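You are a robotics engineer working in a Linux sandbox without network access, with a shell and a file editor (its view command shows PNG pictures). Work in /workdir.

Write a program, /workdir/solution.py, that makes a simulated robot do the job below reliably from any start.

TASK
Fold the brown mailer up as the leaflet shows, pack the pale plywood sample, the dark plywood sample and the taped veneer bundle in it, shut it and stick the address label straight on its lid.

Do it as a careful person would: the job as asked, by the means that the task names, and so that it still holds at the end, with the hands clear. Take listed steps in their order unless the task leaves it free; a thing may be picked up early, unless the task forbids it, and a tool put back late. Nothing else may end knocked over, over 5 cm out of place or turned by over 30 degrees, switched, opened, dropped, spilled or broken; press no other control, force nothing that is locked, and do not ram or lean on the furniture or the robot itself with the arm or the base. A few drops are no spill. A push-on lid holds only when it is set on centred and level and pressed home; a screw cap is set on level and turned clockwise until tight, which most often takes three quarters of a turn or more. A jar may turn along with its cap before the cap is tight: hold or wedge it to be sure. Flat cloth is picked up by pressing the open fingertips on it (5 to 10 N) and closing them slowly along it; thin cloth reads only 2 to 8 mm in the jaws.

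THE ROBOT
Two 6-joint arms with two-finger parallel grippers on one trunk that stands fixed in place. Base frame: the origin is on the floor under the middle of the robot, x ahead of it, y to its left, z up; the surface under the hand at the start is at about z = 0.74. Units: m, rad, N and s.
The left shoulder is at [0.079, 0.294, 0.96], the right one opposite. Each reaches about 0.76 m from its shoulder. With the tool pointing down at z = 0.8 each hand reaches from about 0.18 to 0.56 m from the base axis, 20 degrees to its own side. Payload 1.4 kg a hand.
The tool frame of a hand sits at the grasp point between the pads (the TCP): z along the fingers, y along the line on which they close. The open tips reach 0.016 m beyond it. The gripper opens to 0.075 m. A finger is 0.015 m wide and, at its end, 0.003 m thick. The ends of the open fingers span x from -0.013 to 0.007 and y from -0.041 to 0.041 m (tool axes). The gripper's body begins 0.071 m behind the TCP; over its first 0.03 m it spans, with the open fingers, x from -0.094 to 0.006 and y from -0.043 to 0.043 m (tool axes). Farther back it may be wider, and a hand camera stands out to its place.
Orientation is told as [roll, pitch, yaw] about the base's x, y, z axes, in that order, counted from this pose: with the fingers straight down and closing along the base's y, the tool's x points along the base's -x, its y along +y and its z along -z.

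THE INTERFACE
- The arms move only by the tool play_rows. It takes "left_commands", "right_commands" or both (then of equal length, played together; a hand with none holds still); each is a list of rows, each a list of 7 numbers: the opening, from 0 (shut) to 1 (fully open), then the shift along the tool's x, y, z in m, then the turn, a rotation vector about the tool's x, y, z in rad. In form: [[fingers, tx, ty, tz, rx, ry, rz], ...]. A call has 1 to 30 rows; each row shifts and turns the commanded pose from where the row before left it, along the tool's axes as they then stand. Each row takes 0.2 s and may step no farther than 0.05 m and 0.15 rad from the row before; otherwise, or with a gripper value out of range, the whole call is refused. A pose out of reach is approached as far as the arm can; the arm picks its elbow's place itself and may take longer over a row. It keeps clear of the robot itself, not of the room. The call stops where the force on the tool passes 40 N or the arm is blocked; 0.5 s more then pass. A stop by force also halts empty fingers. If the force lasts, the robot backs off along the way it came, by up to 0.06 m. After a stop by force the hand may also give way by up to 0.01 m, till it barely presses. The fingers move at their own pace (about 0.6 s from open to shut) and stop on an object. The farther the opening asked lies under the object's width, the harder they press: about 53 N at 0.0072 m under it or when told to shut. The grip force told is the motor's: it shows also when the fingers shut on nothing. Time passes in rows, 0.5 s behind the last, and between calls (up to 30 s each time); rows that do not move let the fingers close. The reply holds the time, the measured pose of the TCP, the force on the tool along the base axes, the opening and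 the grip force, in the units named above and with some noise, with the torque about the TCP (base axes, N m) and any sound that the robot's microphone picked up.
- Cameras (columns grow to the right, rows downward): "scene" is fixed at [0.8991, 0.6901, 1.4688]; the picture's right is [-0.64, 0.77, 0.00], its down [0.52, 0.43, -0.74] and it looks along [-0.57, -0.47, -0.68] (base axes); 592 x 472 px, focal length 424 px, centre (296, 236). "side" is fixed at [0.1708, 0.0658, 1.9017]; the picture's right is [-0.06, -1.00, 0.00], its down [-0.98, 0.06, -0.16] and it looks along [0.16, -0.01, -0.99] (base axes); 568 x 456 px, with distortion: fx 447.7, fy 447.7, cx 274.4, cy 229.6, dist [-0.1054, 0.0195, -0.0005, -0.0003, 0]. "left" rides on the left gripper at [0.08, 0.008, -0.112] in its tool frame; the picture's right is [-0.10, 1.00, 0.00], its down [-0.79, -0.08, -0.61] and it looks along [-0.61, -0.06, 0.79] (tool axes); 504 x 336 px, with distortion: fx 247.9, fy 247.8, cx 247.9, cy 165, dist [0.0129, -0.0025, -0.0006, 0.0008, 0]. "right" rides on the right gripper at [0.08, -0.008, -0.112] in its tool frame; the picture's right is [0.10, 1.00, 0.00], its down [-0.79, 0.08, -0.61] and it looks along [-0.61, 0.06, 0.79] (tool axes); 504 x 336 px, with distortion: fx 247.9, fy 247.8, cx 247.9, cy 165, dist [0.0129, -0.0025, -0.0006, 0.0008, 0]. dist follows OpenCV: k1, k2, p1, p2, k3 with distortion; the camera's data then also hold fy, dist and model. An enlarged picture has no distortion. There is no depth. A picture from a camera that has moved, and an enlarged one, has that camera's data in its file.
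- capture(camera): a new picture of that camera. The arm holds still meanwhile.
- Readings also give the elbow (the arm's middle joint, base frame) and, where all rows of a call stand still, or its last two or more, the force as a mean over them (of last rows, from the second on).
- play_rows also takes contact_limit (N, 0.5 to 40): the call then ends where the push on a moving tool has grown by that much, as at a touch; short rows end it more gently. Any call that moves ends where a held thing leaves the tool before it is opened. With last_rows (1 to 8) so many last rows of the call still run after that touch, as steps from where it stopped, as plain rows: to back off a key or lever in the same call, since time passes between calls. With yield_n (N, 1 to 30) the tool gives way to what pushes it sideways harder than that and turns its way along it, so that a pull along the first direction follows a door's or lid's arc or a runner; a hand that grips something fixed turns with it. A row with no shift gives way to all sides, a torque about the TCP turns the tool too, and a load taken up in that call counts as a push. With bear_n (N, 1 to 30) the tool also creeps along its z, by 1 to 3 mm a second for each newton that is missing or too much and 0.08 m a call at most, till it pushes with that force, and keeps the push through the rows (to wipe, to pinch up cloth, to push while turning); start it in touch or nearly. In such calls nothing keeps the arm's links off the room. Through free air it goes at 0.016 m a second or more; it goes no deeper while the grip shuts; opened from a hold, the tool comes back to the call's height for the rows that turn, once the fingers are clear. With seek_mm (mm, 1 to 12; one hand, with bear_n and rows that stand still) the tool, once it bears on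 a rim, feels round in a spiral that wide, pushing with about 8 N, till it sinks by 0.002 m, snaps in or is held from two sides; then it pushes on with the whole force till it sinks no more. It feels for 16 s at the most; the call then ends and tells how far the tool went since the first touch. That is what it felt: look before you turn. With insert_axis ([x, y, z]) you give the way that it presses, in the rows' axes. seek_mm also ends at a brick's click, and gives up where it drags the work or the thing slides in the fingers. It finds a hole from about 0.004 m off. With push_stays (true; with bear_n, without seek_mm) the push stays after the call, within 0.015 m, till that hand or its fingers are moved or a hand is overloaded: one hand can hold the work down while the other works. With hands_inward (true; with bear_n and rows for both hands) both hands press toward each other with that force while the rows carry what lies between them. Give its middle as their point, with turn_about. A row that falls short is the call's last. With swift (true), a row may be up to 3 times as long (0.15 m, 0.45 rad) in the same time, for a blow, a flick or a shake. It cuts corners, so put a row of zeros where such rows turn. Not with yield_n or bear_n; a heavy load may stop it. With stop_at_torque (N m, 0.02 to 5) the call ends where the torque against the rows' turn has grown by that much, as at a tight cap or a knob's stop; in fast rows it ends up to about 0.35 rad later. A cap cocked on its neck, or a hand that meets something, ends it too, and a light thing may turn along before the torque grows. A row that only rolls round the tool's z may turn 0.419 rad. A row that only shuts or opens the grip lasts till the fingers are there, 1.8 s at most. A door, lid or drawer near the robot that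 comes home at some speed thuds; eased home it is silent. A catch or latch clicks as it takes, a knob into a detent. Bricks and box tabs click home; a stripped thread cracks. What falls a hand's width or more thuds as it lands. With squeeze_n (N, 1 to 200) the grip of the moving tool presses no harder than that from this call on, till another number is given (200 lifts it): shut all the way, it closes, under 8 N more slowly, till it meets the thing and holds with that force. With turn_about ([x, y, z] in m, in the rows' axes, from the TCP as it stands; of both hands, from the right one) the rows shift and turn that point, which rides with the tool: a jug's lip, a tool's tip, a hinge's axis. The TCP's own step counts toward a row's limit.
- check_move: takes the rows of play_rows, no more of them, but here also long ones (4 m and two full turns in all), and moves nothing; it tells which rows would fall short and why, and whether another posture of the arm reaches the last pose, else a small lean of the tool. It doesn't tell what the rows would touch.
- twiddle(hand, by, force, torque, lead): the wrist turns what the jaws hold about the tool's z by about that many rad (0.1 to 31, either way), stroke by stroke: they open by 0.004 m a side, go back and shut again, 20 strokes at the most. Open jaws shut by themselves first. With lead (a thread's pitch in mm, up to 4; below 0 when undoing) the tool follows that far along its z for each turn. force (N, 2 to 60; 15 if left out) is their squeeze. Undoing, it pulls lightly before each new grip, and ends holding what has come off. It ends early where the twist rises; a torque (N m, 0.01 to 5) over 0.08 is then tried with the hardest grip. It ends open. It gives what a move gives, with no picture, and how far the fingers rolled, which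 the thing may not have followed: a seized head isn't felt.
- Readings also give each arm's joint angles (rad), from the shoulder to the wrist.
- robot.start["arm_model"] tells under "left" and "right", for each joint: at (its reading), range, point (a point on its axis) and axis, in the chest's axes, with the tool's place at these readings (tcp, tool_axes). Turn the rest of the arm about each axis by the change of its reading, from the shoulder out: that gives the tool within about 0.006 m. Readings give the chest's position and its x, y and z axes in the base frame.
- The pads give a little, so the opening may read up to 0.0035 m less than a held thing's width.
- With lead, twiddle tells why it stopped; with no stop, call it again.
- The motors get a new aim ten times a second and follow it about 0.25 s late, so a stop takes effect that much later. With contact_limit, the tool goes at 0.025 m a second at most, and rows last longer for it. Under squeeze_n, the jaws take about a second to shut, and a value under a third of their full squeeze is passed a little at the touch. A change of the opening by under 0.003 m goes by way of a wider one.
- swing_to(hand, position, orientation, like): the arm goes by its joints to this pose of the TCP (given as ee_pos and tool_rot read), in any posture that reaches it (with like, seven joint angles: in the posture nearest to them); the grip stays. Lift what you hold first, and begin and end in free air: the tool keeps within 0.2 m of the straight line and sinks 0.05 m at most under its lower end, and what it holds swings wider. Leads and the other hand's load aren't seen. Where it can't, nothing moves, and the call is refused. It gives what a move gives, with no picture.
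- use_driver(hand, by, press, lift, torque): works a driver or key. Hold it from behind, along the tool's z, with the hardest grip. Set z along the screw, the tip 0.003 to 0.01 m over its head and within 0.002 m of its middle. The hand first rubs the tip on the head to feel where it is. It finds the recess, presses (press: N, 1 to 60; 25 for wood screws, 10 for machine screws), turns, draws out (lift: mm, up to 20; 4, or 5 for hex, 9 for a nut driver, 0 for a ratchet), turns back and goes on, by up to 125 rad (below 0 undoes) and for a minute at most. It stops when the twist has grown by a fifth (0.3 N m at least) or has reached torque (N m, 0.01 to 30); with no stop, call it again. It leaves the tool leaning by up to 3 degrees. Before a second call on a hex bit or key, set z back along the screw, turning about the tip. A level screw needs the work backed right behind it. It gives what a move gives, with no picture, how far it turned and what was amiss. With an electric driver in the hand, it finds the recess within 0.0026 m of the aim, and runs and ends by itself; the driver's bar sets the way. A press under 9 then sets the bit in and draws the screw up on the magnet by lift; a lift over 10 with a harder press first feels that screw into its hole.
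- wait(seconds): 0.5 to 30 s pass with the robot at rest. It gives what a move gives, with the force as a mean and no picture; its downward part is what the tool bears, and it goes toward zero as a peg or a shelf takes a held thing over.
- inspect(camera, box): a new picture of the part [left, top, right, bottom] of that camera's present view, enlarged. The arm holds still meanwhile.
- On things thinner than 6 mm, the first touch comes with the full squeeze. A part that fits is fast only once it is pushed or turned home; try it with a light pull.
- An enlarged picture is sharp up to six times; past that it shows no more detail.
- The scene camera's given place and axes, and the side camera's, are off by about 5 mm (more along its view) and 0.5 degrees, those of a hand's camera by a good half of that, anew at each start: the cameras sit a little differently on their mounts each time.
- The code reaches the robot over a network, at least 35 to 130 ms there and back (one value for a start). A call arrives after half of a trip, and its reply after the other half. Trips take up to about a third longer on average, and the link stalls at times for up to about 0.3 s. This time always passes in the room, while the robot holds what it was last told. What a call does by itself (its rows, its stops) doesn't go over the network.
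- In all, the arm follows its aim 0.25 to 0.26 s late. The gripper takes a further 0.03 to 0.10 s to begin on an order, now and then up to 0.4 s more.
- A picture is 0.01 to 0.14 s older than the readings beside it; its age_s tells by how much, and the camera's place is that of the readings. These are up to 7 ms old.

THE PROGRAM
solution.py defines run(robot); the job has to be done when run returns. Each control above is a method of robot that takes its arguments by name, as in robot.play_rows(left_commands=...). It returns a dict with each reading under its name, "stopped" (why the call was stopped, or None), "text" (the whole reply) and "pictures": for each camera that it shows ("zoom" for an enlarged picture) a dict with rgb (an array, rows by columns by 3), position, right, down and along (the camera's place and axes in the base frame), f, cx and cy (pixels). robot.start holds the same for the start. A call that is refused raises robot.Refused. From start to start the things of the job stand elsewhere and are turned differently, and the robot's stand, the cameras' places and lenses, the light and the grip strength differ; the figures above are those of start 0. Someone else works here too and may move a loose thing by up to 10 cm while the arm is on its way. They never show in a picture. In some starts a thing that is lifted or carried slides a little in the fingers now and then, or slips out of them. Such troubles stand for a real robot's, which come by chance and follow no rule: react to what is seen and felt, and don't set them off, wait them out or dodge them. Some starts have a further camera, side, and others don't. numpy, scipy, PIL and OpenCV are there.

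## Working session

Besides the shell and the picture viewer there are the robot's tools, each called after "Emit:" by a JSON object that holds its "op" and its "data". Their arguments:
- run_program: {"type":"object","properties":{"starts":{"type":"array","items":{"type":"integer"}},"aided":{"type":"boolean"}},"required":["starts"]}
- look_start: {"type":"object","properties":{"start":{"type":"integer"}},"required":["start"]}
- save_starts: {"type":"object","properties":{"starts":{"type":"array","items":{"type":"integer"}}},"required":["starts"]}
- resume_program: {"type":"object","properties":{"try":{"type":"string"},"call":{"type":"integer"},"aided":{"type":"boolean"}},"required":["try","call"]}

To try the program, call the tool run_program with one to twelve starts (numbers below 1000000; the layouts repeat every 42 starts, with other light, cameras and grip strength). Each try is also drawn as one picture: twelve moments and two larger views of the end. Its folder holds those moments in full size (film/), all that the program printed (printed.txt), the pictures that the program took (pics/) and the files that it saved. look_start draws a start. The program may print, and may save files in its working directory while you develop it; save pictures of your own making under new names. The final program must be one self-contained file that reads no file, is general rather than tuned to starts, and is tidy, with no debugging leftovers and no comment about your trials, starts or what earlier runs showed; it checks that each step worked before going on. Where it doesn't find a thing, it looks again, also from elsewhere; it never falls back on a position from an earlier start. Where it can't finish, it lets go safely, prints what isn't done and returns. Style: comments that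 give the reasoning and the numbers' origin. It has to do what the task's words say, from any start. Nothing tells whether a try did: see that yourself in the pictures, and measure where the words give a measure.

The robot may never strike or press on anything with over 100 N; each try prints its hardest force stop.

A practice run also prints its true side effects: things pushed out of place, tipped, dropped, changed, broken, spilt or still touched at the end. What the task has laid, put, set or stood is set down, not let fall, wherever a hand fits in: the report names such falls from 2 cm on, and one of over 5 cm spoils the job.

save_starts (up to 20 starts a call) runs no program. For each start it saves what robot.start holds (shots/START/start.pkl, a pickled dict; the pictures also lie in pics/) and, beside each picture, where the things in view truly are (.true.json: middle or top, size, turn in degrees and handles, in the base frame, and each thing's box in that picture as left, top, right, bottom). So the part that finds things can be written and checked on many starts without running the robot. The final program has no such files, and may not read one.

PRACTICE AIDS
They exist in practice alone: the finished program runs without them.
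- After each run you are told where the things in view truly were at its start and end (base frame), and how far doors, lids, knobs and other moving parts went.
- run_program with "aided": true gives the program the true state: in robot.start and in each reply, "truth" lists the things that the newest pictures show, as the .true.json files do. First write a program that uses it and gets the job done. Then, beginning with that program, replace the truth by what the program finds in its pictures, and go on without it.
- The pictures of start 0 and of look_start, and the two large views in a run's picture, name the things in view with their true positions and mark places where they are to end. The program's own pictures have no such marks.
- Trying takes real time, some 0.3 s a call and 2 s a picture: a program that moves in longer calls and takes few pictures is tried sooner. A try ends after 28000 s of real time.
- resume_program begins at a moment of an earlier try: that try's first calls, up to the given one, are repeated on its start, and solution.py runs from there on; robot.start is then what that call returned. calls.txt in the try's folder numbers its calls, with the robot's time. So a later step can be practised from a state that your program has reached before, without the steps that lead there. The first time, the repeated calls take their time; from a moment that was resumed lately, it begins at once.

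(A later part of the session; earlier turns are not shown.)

Emit:
{"op": "run_program", "data": {"starts": [33,37,41,75,79], "aided": true}}

```text
start 33: the program ran to its end; ended at 639 s after 426 calls; force stops 1, the hardest at 40 N; side effects: none; picture: runs/056_start33/film.png
truly, at the start (base frame, m): brown mailer middle [0.448, -0.004, 0.741], turned -111.0 degrees; pale plywood sample middle [0.435, 0.232, 0.749], turned 64.0 degrees; brown mailer inside top [0.452, -0.005, 0.743], turned -111.0 degrees; dark plywood sample middle [0.637, 0.325, 0.749], turned -10.0 degrees; taped veneer bundle middle [0.499, -0.497, 0.749], turned 51.0 degrees; address label middle [0.698, -0.405, 0.815], turned -107.0 degrees; brown mailer front wall middle [0.361, 0.029, 0.741], turned to 0.0 degrees (shut 90.0, open 0.0); brown mailer left front ear middle [0.407, 0.148, 0.741], turned to -0.0 degrees (shut 90.0, open 0.0); brown mailer left outer wall middle [0.495, 0.123, 0.741], turned to 0.0 degrees (shut 90.0, open 0.0); brown mailer right front ear middle [0.317, -0.09, 0.741], turned to -0.0 degrees (shut 90.0, open 0.0); brown mailer left wall top middle [0.508, 0.155, 0.741], turned to 0.0 degrees (shut 90.0, open 0.0); brown mailer left inner wall middle [0.52, 0.188, 0.741], turned to 0.0 degrees (shut 90.0, open 0.0); brown mailer right outer wall middle [0.4, -0.13, 0.741], turned to 0.0 degrees (shut 90.0, open 0.0); brown mailer back wall middle [0.535, -0.036, 0.741], turned to -0.0 degrees (shut 90.0, open 0.0); brown mailer left back ear middle [0.578, 0.083, 0.741], turned to 0.0 degrees (shut 90.0, open 0.0); brown mailer right wall top middle [0.388, -0.163, 0.741], turned to 0.0 degrees (shut 90.0, open 0.0)
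truly, at the end (base frame, m): brown mailer middle [0.418, 0.006, 0.741], turned -86.0 degrees; pale plywood sample middle [0.373, 0.476, 0.749], turned -179.0 degrees; brown mailer inside top [0.422, 0.006, 0.743], turned -86.0 degrees; dark plywood sample middle [0.637, 0.325, 0.749], turned -10.0 degrees; taped veneer bundle middle [0.499, -0.497, 0.749], turned 51.0 degrees; address label middle [0.698, -0.405, 0.815], turned -107.0 degrees; brown mailer left inner wall middle [0.404, 0.2, 0.784], turned to 1.2 degrees (shut 90.0, open 0.0); brown mailer left wall top middle [0.406, 0.169, 0.769], turned to 1.2 degrees (shut 90.0, open 0.0); brown mailer right inner wall middle [0.427, -0.109, 0.814], turned to 37.8 degrees (shut 90.0, open 0.0); brown mailer right wall top middle [0.429, -0.136, 0.793], turned to 58.0 degrees (shut 90.0, open 0.0); brown mailer left front ear middle [0.374, 0.106, 0.773], turned to 82.9 degrees (shut 90.0, open 0.0); brown mailer left lid wing middle [0.509, 0.128, 0.859], turned to 0.7 degrees (shut 90.0, open 0.0); brown mailer left outer wall middle [0.408, 0.138, 0.754], turned to 23.9 degrees (shut 90.0, open 0.0); brown mailer right front ear middle [0.39, -0.099, 0.773], turned to 85.7 degrees (shut 90.0, open 0.0); brown mailer right outer wall middle [0.427, -0.117, 0.766], turned to 50.5 degrees (shut 90.0, open 0.0); brown mailer left back ear middle [0.455, 0.112, 0.779], turned to 83.9 degrees (shut 90.0, open 0.0)
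truly, parts that move: brown mailer front wall turns from 90 (shut) to 0 (open) degrees: 0 at the start, 0 to 145.1 on the way, 86.4 at the end; brown mailer left front ear turns from 90 (shut) to 0 (open) degrees: -0 at the start, -20.5 to 139.8 on the way, 82.9 at the end; brown mailer left outer wall turns from 90 (shut) to 0 (open) degrees: 0 at the start, 0 to 57.3 on the way, 23.9 at the end; brown mailer right front ear turns from 90 (shut) to 0 (open) degrees: -0 at the start, -24.5 to 144.5 on the way, 85.7 at the end; brown mailer left wall top turns from 90 (shut) to 0 (open) degrees: 0 at the start, -0.1 to 8.6 on the way, 1.2 at the end; brown mailer left inner wall turns from 90 (shut) to 0 (open) degrees: 0 at the start, 0 to 7.7 on the way, 1.2 at the end; brown mailer right outer wall turns from 90 (shut) to 0 (open) degrees: 0 at the start, -1.1 to 90.4 on the way, 50.5 at the end; brown mailer back wall turns from 90 (shut) to 0 (open) degrees: -0 at the start, -0.4 to 128.5 on the way, 72.3 at the end

start 37: the program ran to its end; ended at 685 s after 454 calls; force stops 1, the hardest at 40 N; side effects: none; picture: runs/056_start37/film.png
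truly, at the start (base frame, m): brown mailer middle [0.433, 0.022, 0.741], turned -87.0 degrees; pale plywood sample middle [0.467, 0.347, 0.749], turned -161.0 degrees; brown mailer inside top [0.437, 0.022, 0.743], turned -87.0 degrees; dark plywood sample middle [0.479, 0.536, 0.749], turned 110.0 degrees; taped veneer bundle middle [0.36, -0.363, 0.749], turned -102.0 degrees; address label middle [0.64, -0.236, 0.815], turned -53.0 degrees; brown mailer right inner wall middle [0.444, -0.182, 0.741], turned to 0.0 degrees (shut 90.0, open 0.0); brown mailer right wall top middle [0.442, -0.148, 0.741], turned to 0.0 degrees (shut 90.0, open 0.0); brown mailer left inner wall middle [0.422, 0.226, 0.741], turned to 0.0 degrees (shut 90.0, open 0.0); brown mailer right front ear middle [0.348, -0.11, 0.741], turned to -0.0 degrees (shut 90.0, open 0.0); brown mailer right outer wall middle [0.44, -0.113, 0.741], turned to 0.0 degrees (shut 90.0, open 0.0); brown mailer left wall top middle [0.424, 0.192, 0.741], turned to 0.0 degrees (shut 90.0, open 0.0)
truly, at the end (base frame, m): brown mailer middle [0.412, 0.004, 0.741], turned -92.0 degrees; pale plywood sample middle [0.386, 0.478, 0.749], turned -179.0 degrees; brown mailer inside top [0.416, 0.003, 0.743], turned -92.0 degrees; dark plywood sample middle [0.479, 0.536, 0.749], turned 110.0 degrees; taped veneer bundle middle [0.301, -0.31, 0.749], turned -101.0 degrees; address label middle [0.573, -0.299, 0.74], turned -72.0 degrees; brown mailer left inner wall middle [0.419, 0.199, 0.783], turned to 1.2 degrees (shut 90.0, open 0.0); brown mailer right inner wall middle [0.408, -0.111, 0.812], turned to 41.2 degrees (shut 90.0, open 0.0); brown mailer right wall top middle [0.407, -0.139, 0.794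], turned to 58.2 degrees (shut 90.0, open 0.0); brown mailer left wall top middle [0.418, 0.168, 0.768], turned to 1.2 degrees (shut 90.0, open 0.0); brown mailer left front ear middle [0.38, 0.105, 0.773], turned to 88.1 degrees (shut 90.0, open 0.0); brown mailer right front ear middle [0.373, -0.096, 0.773], turned to 87.5 degrees (shut 90.0, open 0.0); brown mailer right lid wing middle [0.51, -0.115, 0.859], turned to -1.4 degrees (shut 90.0, open 0.0); brown mailer left lid wing middle [0.517, 0.116, 0.859], turned to 0.6 degrees (shut 90.0, open 0.0); brown mailer left outer wall middle [0.416, 0.136, 0.754], turned to 23.5 degrees (shut 90.0, open 0.0); brown mailer right outer wall middle [0.408, -0.12, 0.766], turned to 50.6 degrees (shut 90.0, open 0.0)
truly, parts that move: brown mailer right inner wall turns from 90 (shut) to 0 (open) degrees: 0 at the start, 0 to 77.9 on the way, 41.2 at the end; brown mailer right wall top turns from 90 (shut) to 0 (open) degrees: 0 at the start, 0 to 98.6 on the way, 58.2 at the end; brown mailer left inner wall turns from 90 (shut) to 0 (open) degrees: 0 at the start, -0.1 to 7.7 on the way, 1.2 at the end; brown mailer right front ear turns from 90 (shut) to 0 (open) degrees: -0 at the start, -27.9 to 147.2 on the way, 87.5 at the end; brown mailer right outer wall turns from 90 (shut) to 0 (open) degrees: 0 at the start, -0.6 to 90.4 on the way, 50.6 at the end; brown mailer left wall top turns from 90 (shut) to 0 (open) degrees: 0 at the start, -0.1 to 8.5 on the way, 1.2 at the end; brown mailer left outer wall turns from 90 (shut) to 0 (open) degrees: 0 at the start, -0.2 to 56.6 on the way, 23.5 at the end; brown mailer left front ear turns from 90 (shut) to 0 (open) degrees: -0 at the start, -23.5 to 148.5 on the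 way, 88.1 at the end

start 41: the program ran to its end; ended at 752 s after 484 calls; force stops 0; side effects: none; picture: runs/056_start41/film.png
truly, at the start (base frame, m): brown mailer middle [0.462, -0.021, 0.741], turned -88.0 degrees; pale plywood sample middle [0.571, 0.234, 0.749], turned 124.0 degrees; brown mailer inside top [0.466, -0.02, 0.743], turned -88.0 degrees; dark plywood sample middle [0.401, 0.331, 0.749], turned 1.0 degrees; taped veneer bundle middle [0.371, -0.337, 0.749], turned 48.0 degrees; address label middle [0.66, -0.33, 0.815], turned -74.0 degrees; brown mailer left front ear middle [0.367, 0.104, 0.741], turned to -0.0 degrees (shut 90.0, open 0.0); brown mailer front wall middle [0.369, -0.023, 0.741], turned to 0.0 degrees (shut 90.0, open 0.0); brown mailer left outer wall middle [0.458, 0.114, 0.741], turned to 0.0 degrees (shut 90.0, open 0.0); brown mailer left wall top middle [0.457, 0.149, 0.741], turned to 0.0 degrees (shut 90.0, open 0.0); brown mailer left inner wall middle [0.456, 0.184, 0.741], turned to 0.0 degrees (shut 90.0, open 0.0); brown mailer right front ear middle [0.374, -0.15, 0.741], turned to -0.0 degrees (shut 90.0, open 0.0); brown mailer left back ear middle [0.55, 0.109, 0.741], turned to 0.0 degrees (shut 90.0, open 0.0); brown mailer right outer wall middle [0.466, -0.155, 0.741], turned to 0.0 degrees (shut 90.0, open 0.0); brown mailer right wall top middle [0.467, -0.19, 0.741], turned to 0.0 degrees (shut 90.0, open 0.0); brown mailer right inner wall middle [0.468, -0.225, 0.741], turned to 0.0 degrees (shut 90.0, open 0.0)
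truly, at the end (base frame, m): brown mailer middle [0.413, 0.002, 0.741], turned -93.0 degrees; pale plywood sample middle [0.38, 0.477, 0.749], turned -180.0 degrees; brown mailer inside top [0.417, 0.002, 0.743], turned -93.0 degrees; dark plywood sample middle [0.385, 0.576, 0.749], turned -1.0 degrees; taped veneer bundle middle [0.376, -0.476, 0.749], turned 0.0 degrees; address label middle [0.661, -0.33, 0.815], turned -74.0 degrees; brown mailer left inner wall middle [0.422, 0.197, 0.784], turned to 1.2 degrees (shut 90.0, open 0.0); brown mailer right inner wall middle [0.407, -0.114, 0.814], turned to 42.7 degrees (shut 90.0, open 0.0); brown mailer right wall top middle [0.405, -0.14, 0.794], turned to 53.2 degrees (shut 90.0, open 0.0); brown mailer left wall top middle [0.421, 0.166, 0.769], turned to 1.2 degrees (shut 90.0, open 0.0); brown mailer left front ear middle [0.382, 0.105, 0.773], turned to 88.0 degrees (shut 90.0, open 0.0); brown mailer right front ear middle [0.372, -0.096, 0.773], turned to 88.4 degrees (shut 90.0, open 0.0); brown mailer right lid wing middle [0.506, -0.118, 0.859], turned to -1.4 degrees (shut 90.0, open 0.0); brown mailer right outer wall middle [0.406, -0.121, 0.766], turned to 50.4 degrees (shut 90.0, open 0.0); brown mailer left lid wing middle [0.517, 0.113, 0.86], turned to 0.7 degrees (shut 90.0, open 0.0); brown mailer left outer wall middle [0.419, 0.134, 0.754], turned to 23.9 degrees (shut 90.0, open 0.0)
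truly, parts that move: brown mailer left front ear turns from 90 (shut) to 0 (open) degrees: -0 at the start, -27.9 to 148.2 on the way, 88 at the end; brown mailer front wall turns from 90 (shut) to 0 (open) degrees: 0 at the start, 0 to 146.9 on the way, 87.7 at the end; brown mailer left outer wall turns from 90 (shut) to 0 (open) degrees: 0 at the start, -0.1 to 57 on the way, 23.9 at the end; brown mailer left wall top turns from 90 (shut) to 0 (open) degrees: 0 at the start, -0.1 to 8.3 on the way, 1.2 at the end; brown mailer left inner wall turns from 90 (shut) to 0 (open) degrees: 0 at the start, -0.1 to 7.5 on the way, 1.2 at the end; brown mailer right front ear turns from 90 (shut) to 0 (open) degrees: -0 at the start, -27.9 to 148.6 on the way, 88.4 at the end; brown mailer left back ear turns from 90 (shut) to 0 (open) degrees: 0 at the start, 0 to 139.3 on the way, 82.6 at the end; brown mailer right outer wall turns from 90 (shut) to 0 (open) degrees: 0 at the start, -2.5 to 90.4 on the way, 50.4 at the end

start 75: the program ran to its end; ended at 734 s after 506 calls; force stops 0; side effects: none; picture: runs/056_start75/film.png
truly, at the start (base frame, m): brown mailer middle [0.448, -0.004, 0.741], turned -111.0 degrees; pale plywood sample middle [0.435, 0.232, 0.749], turned 64.0 degrees; brown mailer inside top [0.452, -0.005, 0.743], turned -111.0 degrees; dark plywood sample middle [0.637, 0.325, 0.749], turned -10.0 degrees; taped veneer bundle middle [0.499, -0.497, 0.749], turned 51.0 degrees; address label middle [0.698, -0.405, 0.815], turned -107.0 degrees; brown mailer left front ear middle [0.407, 0.148, 0.741], turned to -0.0 degrees (shut 90.0, open 0.0); brown mailer front wall middle [0.361, 0.029, 0.741], turned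 to 0.0 degrees (shut 90.0, open 0.0); brown mailer left outer wall middle [0.495, 0.123, 0.741], turned to 0.0 degrees (shut 90.0, open 0.0); brown mailer left wall top middle [0.508, 0.155, 0.741], turned to 0.0 degrees (shut 90.0, open 0.0); brown mailer left inner wall middle [0.52, 0.188, 0.741], turned to 0.0 degrees (shut 90.0, open 0.0); brown mailer right front ear middle [0.317, -0.09, 0.741], turned to -0.0 degrees (shut 90.0, open 0.0); brown mailer left back ear middle [0.578, 0.083, 0.741], turned to 0.0 degrees (shut 90.0, open 0.0); brown mailer right outer wall middle [0.4, -0.13, 0.741], turned to 0.0 degrees (shut 90.0, open 0.0); brown mailer back wall middle [0.535, -0.036, 0.741], turned to -0.0 degrees (shut 90.0, open 0.0); brown mailer right wall top middle [0.388, -0.163, 0.741], turned to 0.0 degrees (shut 90.0, open 0.0)
truly, at the end (base frame, m): brown mailer middle [0.412, 0.006, 0.741], turned -85.0 degrees; pale plywood sample middle [0.377, 0.478, 0.749], turned -180.0 degrees; brown mailer inside top [0.416, 0.006, 0.743], turned -85.0 degrees; dark plywood sample middle [0.637, 0.325, 0.749], turned -10.0 degrees; taped veneer bundle middle [0.499, -0.497, 0.749], turned 51.0 degrees; address label middle [0.698, -0.405, 0.815], turned -107.0 degrees; brown mailer left inner wall middle [0.395, 0.201, 0.783], turned to 1.2 degrees (shut 90.0, open 0.0); brown mailer left wall top middle [0.398, 0.17, 0.768], turned to 1.2 degrees (shut 90.0, open 0.0); brown mailer right inner wall middle [0.421, -0.108, 0.813], turned to 39.2 degrees (shut 90.0, open 0.0); brown mailer right wall top middle [0.424, -0.136, 0.794], turned to 58.2 degrees (shut 90.0, open 0.0); brown mailer left lid wing middle [0.502, 0.13, 0.859], turned to 0.6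 degrees (shut 90.0, open 0.0); brown mailer left front ear middle [0.367, 0.104, 0.773], turned to 87.2 degrees (shut 90.0, open 0.0); brown mailer left outer wall middle [0.401, 0.138, 0.754], turned to 23.5 degrees (shut 90.0, open 0.0); brown mailer right front ear middle [0.385, -0.098, 0.773], turned to 86.3 degrees (shut 90.0, open 0.0); brown mailer left back ear middle [0.448, 0.112, 0.779], turned to 85.3 degrees (shut 90.0, open 0.0); brown mailer right outer wall middle [0.422, -0.117, 0.766], turned to 50.6 degrees (shut 90.0, open 0.0)
truly, parts that move: brown mailer left front ear turns from 90 (shut) to 0 (open) degrees: -0 at the start, -26.2 to 149.1 on the way, 87.2 at the end; brown mailer front wall turns from 90 (shut) to 0 (open) degrees: 0 at the start, 0 to 145.8 on the way, 86.7 at the end; brown mailer left outer wall turns from 90 (shut) to 0 (open) degrees: 0 at the start, 0 to 56.9 on the way, 23.5 at the end; brown mailer left wall top turns from 90 (shut) to 0 (open) degrees: 0 at the start, -0.2 to 8.3 on the way, 1.2 at the end; brown mailer left inner wall turns from 90 (shut) to 0 (open) degrees: 0 at the start, -0.1 to 7.4 on the way, 1.2 at the end; brown mailer right front ear turns from 90 (shut) to 0 (open) degrees: -0 at the start, -26.2 to 145 on the way, 86.3 at the end; brown mailer left back ear turns from 90 (shut) to 0 (open) degrees: 0 at the start, 0 to 143.6 on the way, 85.3 at the end; brown mailer right outer wall turns from 90 (shut) to 0 (open) degrees: 0 at the start, -0.5 to 90.4 on the way, 50.6 at the end

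start 79: the program ran to its end; ended at 829 s after 515 calls; force stops 1, the hardest at 40 N; side effects: none; picture: runs/056_start79/film.png
truly, at the start (base frame, m): brown mailer middle [0.433, 0.022, 0.741], turned -87.0 degrees; pale plywood sample middle [0.467, 0.347, 0.749], turned -161.0 degrees; brown mailer inside top [0.437, 0.022, 0.743], turned -87.0 degrees; dark plywood sample middle [0.479, 0.536, 0.749], turned 110.0 degrees; taped veneer bundle middle [0.36, -0.363, 0.749], turned -102.0 degrees; address label middle [0.64, -0.236, 0.815], turned -53.0 degrees; brown mailer left front ear middle [0.334, 0.144, 0.741], turned to -0.0 degrees (shut 90.0, open 0.0); brown mailer left outer wall middle [0.425, 0.157, 0.741], turned to 0.0 degrees (shut 90.0, open 0.0); brown mailer left wall top middle [0.424, 0.192, 0.741], turned to 0.0 degrees (shut 90.0, open 0.0); brown mailer front wall middle [0.34, 0.017, 0.741], turned to 0.0 degrees (shut 90.0, open 0.0); brown mailer left inner wall middle [0.422, 0.226, 0.741], turned to 0.0 degrees (shut 90.0, open 0.0); brown mailer right front ear middle [0.348, -0.11, 0.741], turned to -0.0 degrees (shut 90.0, open 0.0); brown mailer left back ear middle [0.517, 0.154, 0.741], turned to 0.0 degrees (shut 90.0, open 0.0); brown mailer right outer wall middle [0.44, -0.113, 0.741], turned to 0.0 degrees (shut 90.0, open 0.0); brown mailer right wall top middle [0.442, -0.148, 0.741], turned to 0.0 degrees (shut 90.0, open 0.0); brown mailer right inner wall middle [0.444, -0.182, 0.741], turned to 0.0 degrees (shut 90.0, open 0.0)
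truly, at the end (base frame, m): brown mailer middle [0.434, 0.007, 0.741], turned -87.0 degrees; pale plywood sample middle [0.385, 0.48, 0.749], turned 180.0 degrees; brown mailer inside top [0.438, 0.007, 0.743], turned -87.0 degrees; dark plywood sample middle [0.479, 0.536, 0.749], turned 110.0 degrees; taped veneer bundle middle [0.381, -0.479, 0.749], turned 180.0 degrees; address label middle [0.64, -0.236, 0.815], turned -53.0 degrees; brown mailer left wall top middle [0.426, 0.149, 0.794], turned to 58.4 degrees (shut 90.0, open 0.0); brown mailer left lid wing middle [0.488, 0.126, 0.865], turned to 0.6 degrees (shut 90.0, open 0.0); brown mailer left inner wall middle [0.428, 0.119, 0.808], turned to 49.4 degrees (shut 90.0, open 0.0); brown mailer left front ear middle [0.393, 0.107, 0.773], turned to 84.8 degrees (shut 90.0, open 0.0); brown mailer right lid wing middle [0.502, -0.105, 0.865], turned to -1.3 degrees (shut 90.0, open 0.0); brown mailer right wall top middle [0.44, -0.093, 0.805], turned to 89.4 degrees (shut 90.0, open 0.0); brown mailer left outer wall middle [0.427, 0.13, 0.766], turned to 50.6 degrees (shut 90.0, open 0.0); brown mailer right front ear middle [0.404, -0.095, 0.773], turned to 89.5 degrees (shut 90.0, open 0.0); brown mailer tuck flap middle [0.494, 0.01, 0.952], turned to 0.1 degrees (shut 90.0, open 0.0); brown mailer right outer wall middle [0.44, -0.096, 0.773], turned to 89.6 degrees (shut 90.0, open 0.0)
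truly, parts that move: brown mailer left front ear turns from 90 (shut) to 0 (open) degrees: -0 at the start, -19 to 140.4 on the way, 84.8 at the end; brown mailer left outer wall turns from 90 (shut) to 0 (open) degrees: 0 at the start, -0.1 to 90.4 on the way, 50.6 at the end; brown mailer left wall top turns from 90 (shut) to 0 (open) degrees: 0 at the start, 0 to 98.6 on the way, 58.4 at the end; brown mailer front wall turns from 90 (shut) to 0 (open) degrees: 0 at the start, 0 to 143.5 on the way, 87.4 at the end; brown mailer left inner wall turns from 90 (shut) to 0 (open) degrees: 0 at the start, 0 to 97.3 on the way, 49.4 at the end; brown mailer right front ear turns from 90 (shut) to 0 (open) degrees: -0 at the start, -19 to 145.3 on the way, 89.5 at the end; brown mailer left back ear turns from 90 (shut) to 0 (open) degrees: 0 at the start, 0 to 144.2 on the way, 87.5 at the end; brown mailer right outer wall turns from 90 (shut) to 0 (open) degrees: 0 at the start, -0.2 to 90.4 on the way, 89.6 at the end
```

```bash
cd /workdir; for s in 33 37 41 75 79; do echo "== $s"; grep -E "^(ANG|RETRY|FAIL|plan|EAR|DWELT|SHUT|SLID|OPEN|PRESSED|ROLLED|   !!)" runs/056_start$s/log.txt | cut -c1-220 | tail -22; done
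```

```text
== 33
ANG 362.8 {'fw': 87, 'lfe': -8, 'rfe': -11, 'bw': 66, 'rbe': 86}
plan rfe 0.9 right 150 hold [-32.  -63.4  37.9] [ 0.3  0.  -0.9] 0
ANG 411.9 {'fw': 86, 'lfe': -8, 'rfe': 86, 'bw': 66, 'rbe': 86}
plan lbe 3.2 left -150 hold [ 32.  -63.4  37.9] [-0.2  0.1 -1. ] 0
ANG 457.8 {'fw': 87, 'lfe': -8, 'rfe': 86, 'bw': 66, 'lbe': 84, 'rbe': 86}
plan lfe 1.4 left -150 hold [ 32.  -63.4  37.9] [-0.6  0.  -0.8] 0
ANG 504.0 {'fw': 87, 'lfe': 83, 'rfe': 86, 'bw': 66, 'lbe': 84, 'rbe': 86}
plan raise r 0.1 right hold ('fw', -32, 0, -1)
ANG 538.5 {'fw': 87, 'lfe': 83, 'rfe': 86, 'row': 25, 'bw': 65, 'lbe': 84, 'rbe': 86}
plan raise l 0.1 left hold ('fw', 32, 0, 1)
ANG 572.0 {'fw': 87, 'lfe': 83, 'low': 25, 'rfe': 86, 'row': 25, 'bw': 64, 'lbe': 84, 'rbe': 86}
plan roll r 2.7 right [ 97.5 -12.   80. ] [ 0.   0.3 -0.9] [ 0.  -0.9 -0.3] hold ('lbe', -144, 40, -1)
DWELT 0 [88.2, 98.3, 22.1] 90.3
SHUT 0 [89.1, 96.5, 65.0] 90.3
SLID 0 [89.1, 95.9, 65.9] 90.3
OPEN 0 [89.0, 96.6, 62.3] 90.3
ROLLED 0 [58.6, 61.6, 38.5] 90.3
ANG 637.6 {'fw': 86, 'lfe': 83, 'low': 24, 'rfe': 86, 'row': 50, 'bw': 72, 'lbe': 84, 'rwt': 58, 'riw': 38, 'rbe': 86}
RETRY no plan
ANG 637.6 {'fw': 86, 'lfe': 83, 'low': 24, 'rfe': 86, 'row': 50, 'bw': 72, 'lbe': 84, 'rwt': 58, 'riw': 38, 'rbe': 86}
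FAIL gave up
ANG 637.6 {'fw': 86, 'lfe': 83, 'low': 24, 'rfe': 86, 'row': 50, 'bw': 72, 'lbe': 84, 'rwt': 58, 'riw': 38, 'rbe': 86}
== 37
ANG 411.8 {'rfe': -13, 'lfe': -11, 'rbe': 87, 'fw': 87, 'bw': 63}
plan rfe 1.0 right 150 hold [-32.  -63.4  37.9] [ 0.6  0.  -0.8] 0
ANG 463.8 {'rfe': 88, 'lfe': -11, 'rbe': 87, 'fw': 88, 'bw': 63}
plan lbe 3.6 left -150 hold [ 32.  -63.4  37.9] [-0.3  0.  -0.9] 0
ANG 508.2 {'rfe': 88, 'lfe': -10, 'lbe': 87, 'rbe': 87, 'fw': 87, 'bw': 66}
plan lfe 1.5 left -150 hold [ 32.  -63.4  37.9] [-0.6  0.  -0.8] 0
ANG 553.5 {'rfe': 87, 'lfe': 88, 'lbe': 87, 'rbe': 87, 'fw': 87, 'bw': 66}
plan raise r 0.1 right hold ('fw', -32, 0, -1)
ANG 586.3 {'rfe': 87, 'row': 25, 'lfe': 88, 'lbe': 87, 'rbe': 87, 'fw': 88, 'bw': 65}
plan raise l 0.1 left hold ('fw', 32, 0, 1)
ANG 619.0 {'rfe': 87, 'row': 25, 'low': 24, 'lfe': 88, 'lbe': 87, 'rbe': 87, 'fw': 88, 'bw': 64}
plan roll r 2.7 right [ 97.5 -12.   80. ] [ 0.   0.3 -0.9] [ 0.  -0.9 -0.3] hold ('lbe', -144, 40, -1)
DWELT 0 [88.3, 98.6, 23.6] 89.9
SHUT 0 [89.1, 97.8, 63.2] 89.9
SLID 0 [89.1, 97.1, 64.3] 89.9
OPEN 0 [88.7, 83.7, 77.9] 89.9
ROLLED 0 [55.1, 60.4, 42.1] 89.9
ANG 683.6 {'riw': 41, 'rwt': 58, 'rfe': 88, 'row': 51, 'low': 24, 'lfe': 88, 'lbe': 87, 'rbe': 87, 'fw': 88, 'bw': 72}
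RETRY no plan
ANG 683.6 {'riw': 41, 'rwt': 58, 'rfe': 88, 'row': 51, 'low': 24, 'lfe': 88, 'lbe': 87, 'rbe': 87, 'fw': 88, 'bw': 72}
FAIL gave up
ANG 683.6 {'riw': 41, 'rwt': 58, 'rfe': 88, 'row': 51, 'low': 24, 'lfe': 88, 'lbe': 87, 'rbe': 87, 'fw': 88, 'bw': 72}
== 41
ANG 474.0 {'lfe': -13, 'fw': 87, 'rfe': -13, 'rbe': 85, 'bw': 65}
plan rfe 1.0 right 150 hold [-32.  -63.4  37.9] [ 0.6  0.  -0.8] 0
ANG 526.6 {'lfe': -13, 'fw': 87, 'rfe': 88, 'rbe': 85, 'bw': 65}
plan lbe 3.3 left -150 hold [ 32.  -63.4  37.9] [-0.2  0.1 -1. ] 0
ANG 572.2 {'lfe': -13, 'fw': 87, 'rfe': 88, 'lbe': 83, 'rbe': 85, 'bw': 65}
plan lfe 1.1 left -150 hold [ 32.  -63.4  37.9] [-0.2  0.1 -1. ] 0
ANG 620.4 {'lfe': 88, 'fw': 86, 'rfe': 88, 'lbe': 83, 'rbe': 85, 'bw': 65}
plan raise r 0.1 right hold ('fw', -32, 0, -1)
ANG 652.8 {'lfe': 88, 'fw': 88, 'rfe': 88, 'lbe': 83, 'row': 25, 'rbe': 85, 'bw': 65}
plan raise l 0.1 left hold ('fw', 32, 0, 1)
ANG 686.2 {'lfe': 88, 'fw': 88, 'low': 24, 'rfe': 88, 'lbe': 82, 'row': 25, 'rbe': 85, 'bw': 64}
plan roll r 2.8 right [ 97.5 -12.   80. ] [ 0.   0.3 -0.9] [ 0.  -0.9 -0.3] hold ('lbe', -144, 40, -1)
DWELT 0 [87.2, 91.6, 28.7] 90.7
SHUT 0 [89.1, 90.8, 72.8] 90.7
SLID 0 [89.0, 90.2, 73.7] 90.7
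OPEN 0 [88.9, 88.8, 71.4] 90.7
ROLLED 0 [58.5, 57.6, 43.4] 90.7
ANG 750.4 {'lfe': 88, 'fw': 88, 'low': 24, 'rfe': 88, 'lbe': 83, 'row': 50, 'rwt': 53, 'riw': 43, 'rbe': 85, 'bw': 73}
RETRY no plan
ANG 750.4 {'lfe': 88, 'fw': 88, 'low': 24, 'rfe': 88, 'lbe': 83, 'row': 50, 'rwt': 53, 'riw': 43, 'rbe': 85, 'bw': 73}
FAIL gave up
ANG 750.4 {'lfe': 88, 'fw': 88, 'low': 24, 'rfe': 88, 'lbe': 83, 'row': 50, 'rwt': 53, 'riw': 43, 'rbe': 85, 'bw': 73}
== 75
ANG 459.9 {'lfe': -12, 'fw': 87, 'rfe': -12, 'bw': 65, 'rbe': 85}
plan rfe 0.9 right 150 hold [-32.  -63.4  37.9] [ 0.3  0.  -0.9] 0
ANG 508.4 {'lfe': -12, 'fw': 87, 'rfe': 86, 'bw': 65, 'rbe': 85}
plan lbe 3.4 left -150 hold [ 32.  -63.4  37.9] [-0.3  0.  -0.9] 0
ANG 552.7 {'lfe': -12, 'fw': 84, 'rfe': 86, 'lbe': 85, 'bw': 64, 'rbe': 85}
plan lfe 1.6 left -150 hold [ 32.  -63.4  37.9] [-0.6  0.  -0.8] 0
ANG 598.8 {'lfe': 89, 'fw': 86, 'rfe': 86, 'lbe': 85, 'bw': 64, 'rbe': 85}
plan raise r 0.1 right hold ('fw', -32, 0, -1)
ANG 632.1 {'lfe': 89, 'fw': 87, 'rfe': 86, 'lbe': 85, 'row': 25, 'bw': 64, 'rbe': 85}
plan raise l 0.1 left hold ('fw', 32, 0, 1)
ANG 664.8 {'lfe': 89, 'fw': 87, 'low': 24, 'rfe': 86, 'lbe': 85, 'row': 25, 'bw': 64, 'rbe': 85}
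plan roll r 2.7 right [ 97.5 -12.   80. ] [ 0.   0.3 -0.9] [ 0.  -0.9 -0.3] hold ('lbe', -144, 40, -1)
DWELT 0 [88.3, 98.7, 20.0] 90.2
SHUT 0 [89.1, 95.2, 66.7] 90.2
SLID 0 [89.1, 94.3, 68.0] 90.2
OPEN 0 [89.5, 95.8, 65.7] 90.2
ROLLED 0 [57.4, 60.8, 39.6] 90.2
ANG 733.0 {'lfe': 87, 'fw': 87, 'low': 24, 'rfe': 86, 'lbe': 85, 'row': 51, 'bw': 72, 'rwt': 58, 'riw': 39, 'rbe': 85}
RETRY no plan
ANG 733.0 {'lfe': 87, 'fw': 87, 'low': 24, 'rfe': 86, 'lbe': 85, 'row': 51, 'bw': 72, 'rwt': 58, 'riw': 39, 'rbe': 85}
FAIL gave up
ANG 733.0 {'lfe': 87, 'fw': 87, 'low': 24, 'rfe': 86, 'lbe': 85, 'row': 51, 'bw': 72, 'rwt': 58, 'riw': 39, 'rbe': 85}
== 79
ANG 642.1 {'lfe': 83, 'fw': 80, 'rfe': 86, 'lbe': 86, 'row': 25, 'rbe': 84, 'bw': 63}
plan raise l 0.1 left hold ('fw', 32, 0, 1)
ANG 676.8 {'lfe': 83, 'low': 25, 'fw': 80, 'rfe': 86, 'lbe': 86, 'row': 25, 'rbe': 84, 'bw': 64}
plan roll r 2.8 right [ 97.5 -12.   80. ] [ 0.   0.3 -0.9] [ 0.  -0.9 -0.3] hold ('lbe', -144, 40, -1)
DWELT 0 [87.2, 77.5, 42.3] 90.1
   !! stopped in row 1 (right hand): the held thing left the tool; the commanded pose is now the measured one
SHUT 0 [90.0, 69.3, 110.7] 90.1
SLID 0 [90.0, 71.2, 108.9] 90.1
OPEN 0 [89.9, 70.6, 108.4] 90.1
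   !! heard: click, click
PRESSED 1 [90.4, 90.5, 89.9] 90.1
ROLLED 1 [89.6, 89.5, 89.8] 90.1
ANG 764.8 {'lfe': 83, 'low': 23, 'fw': 85, 'rfe': 90, 'lbe': 86, 'row': 90, 'rwt': 90, 'riw': 90, 'rbe': 90, 'bw': 91}
plan roll l 2.9 left [-97.5 -22.   80. ] [ 0.   0.3 -0.9] [ 0.  -0.9 -0.3] hold ('fw', 32, 40, 1)
DWELT 0 [88.0, 98.6, 14.8] 91.1
SHUT 0 [89.0, 89.3, 75.1] 91.1
SLID 0 [89.0, 86.8, 78.6] 91.1
OPEN 0 [88.7, 80.8, 81.6] 91.1
ROLLED 0 [50.5, 58.4, 49.4] 91.1
ANG 828.0 {'lfe': 85, 'low': 51, 'lwt': 58, 'fw': 87, 'liw': 49, 'rfe': 90, 'lbe': 88, 'row': 90, 'rwt': 89, 'riw': 90, 'rbe': 90, 'bw': 91}
FAIL not rolled
ANG 828.0 {'lfe': 85, 'low': 51, 'lwt': 58, 'fw': 87, 'liw': 49, 'rfe': 90, 'lbe': 88, 'row': 90, 'rwt': 89, 'riw': 90, 'rbe': 90, 'bw': 91}
```

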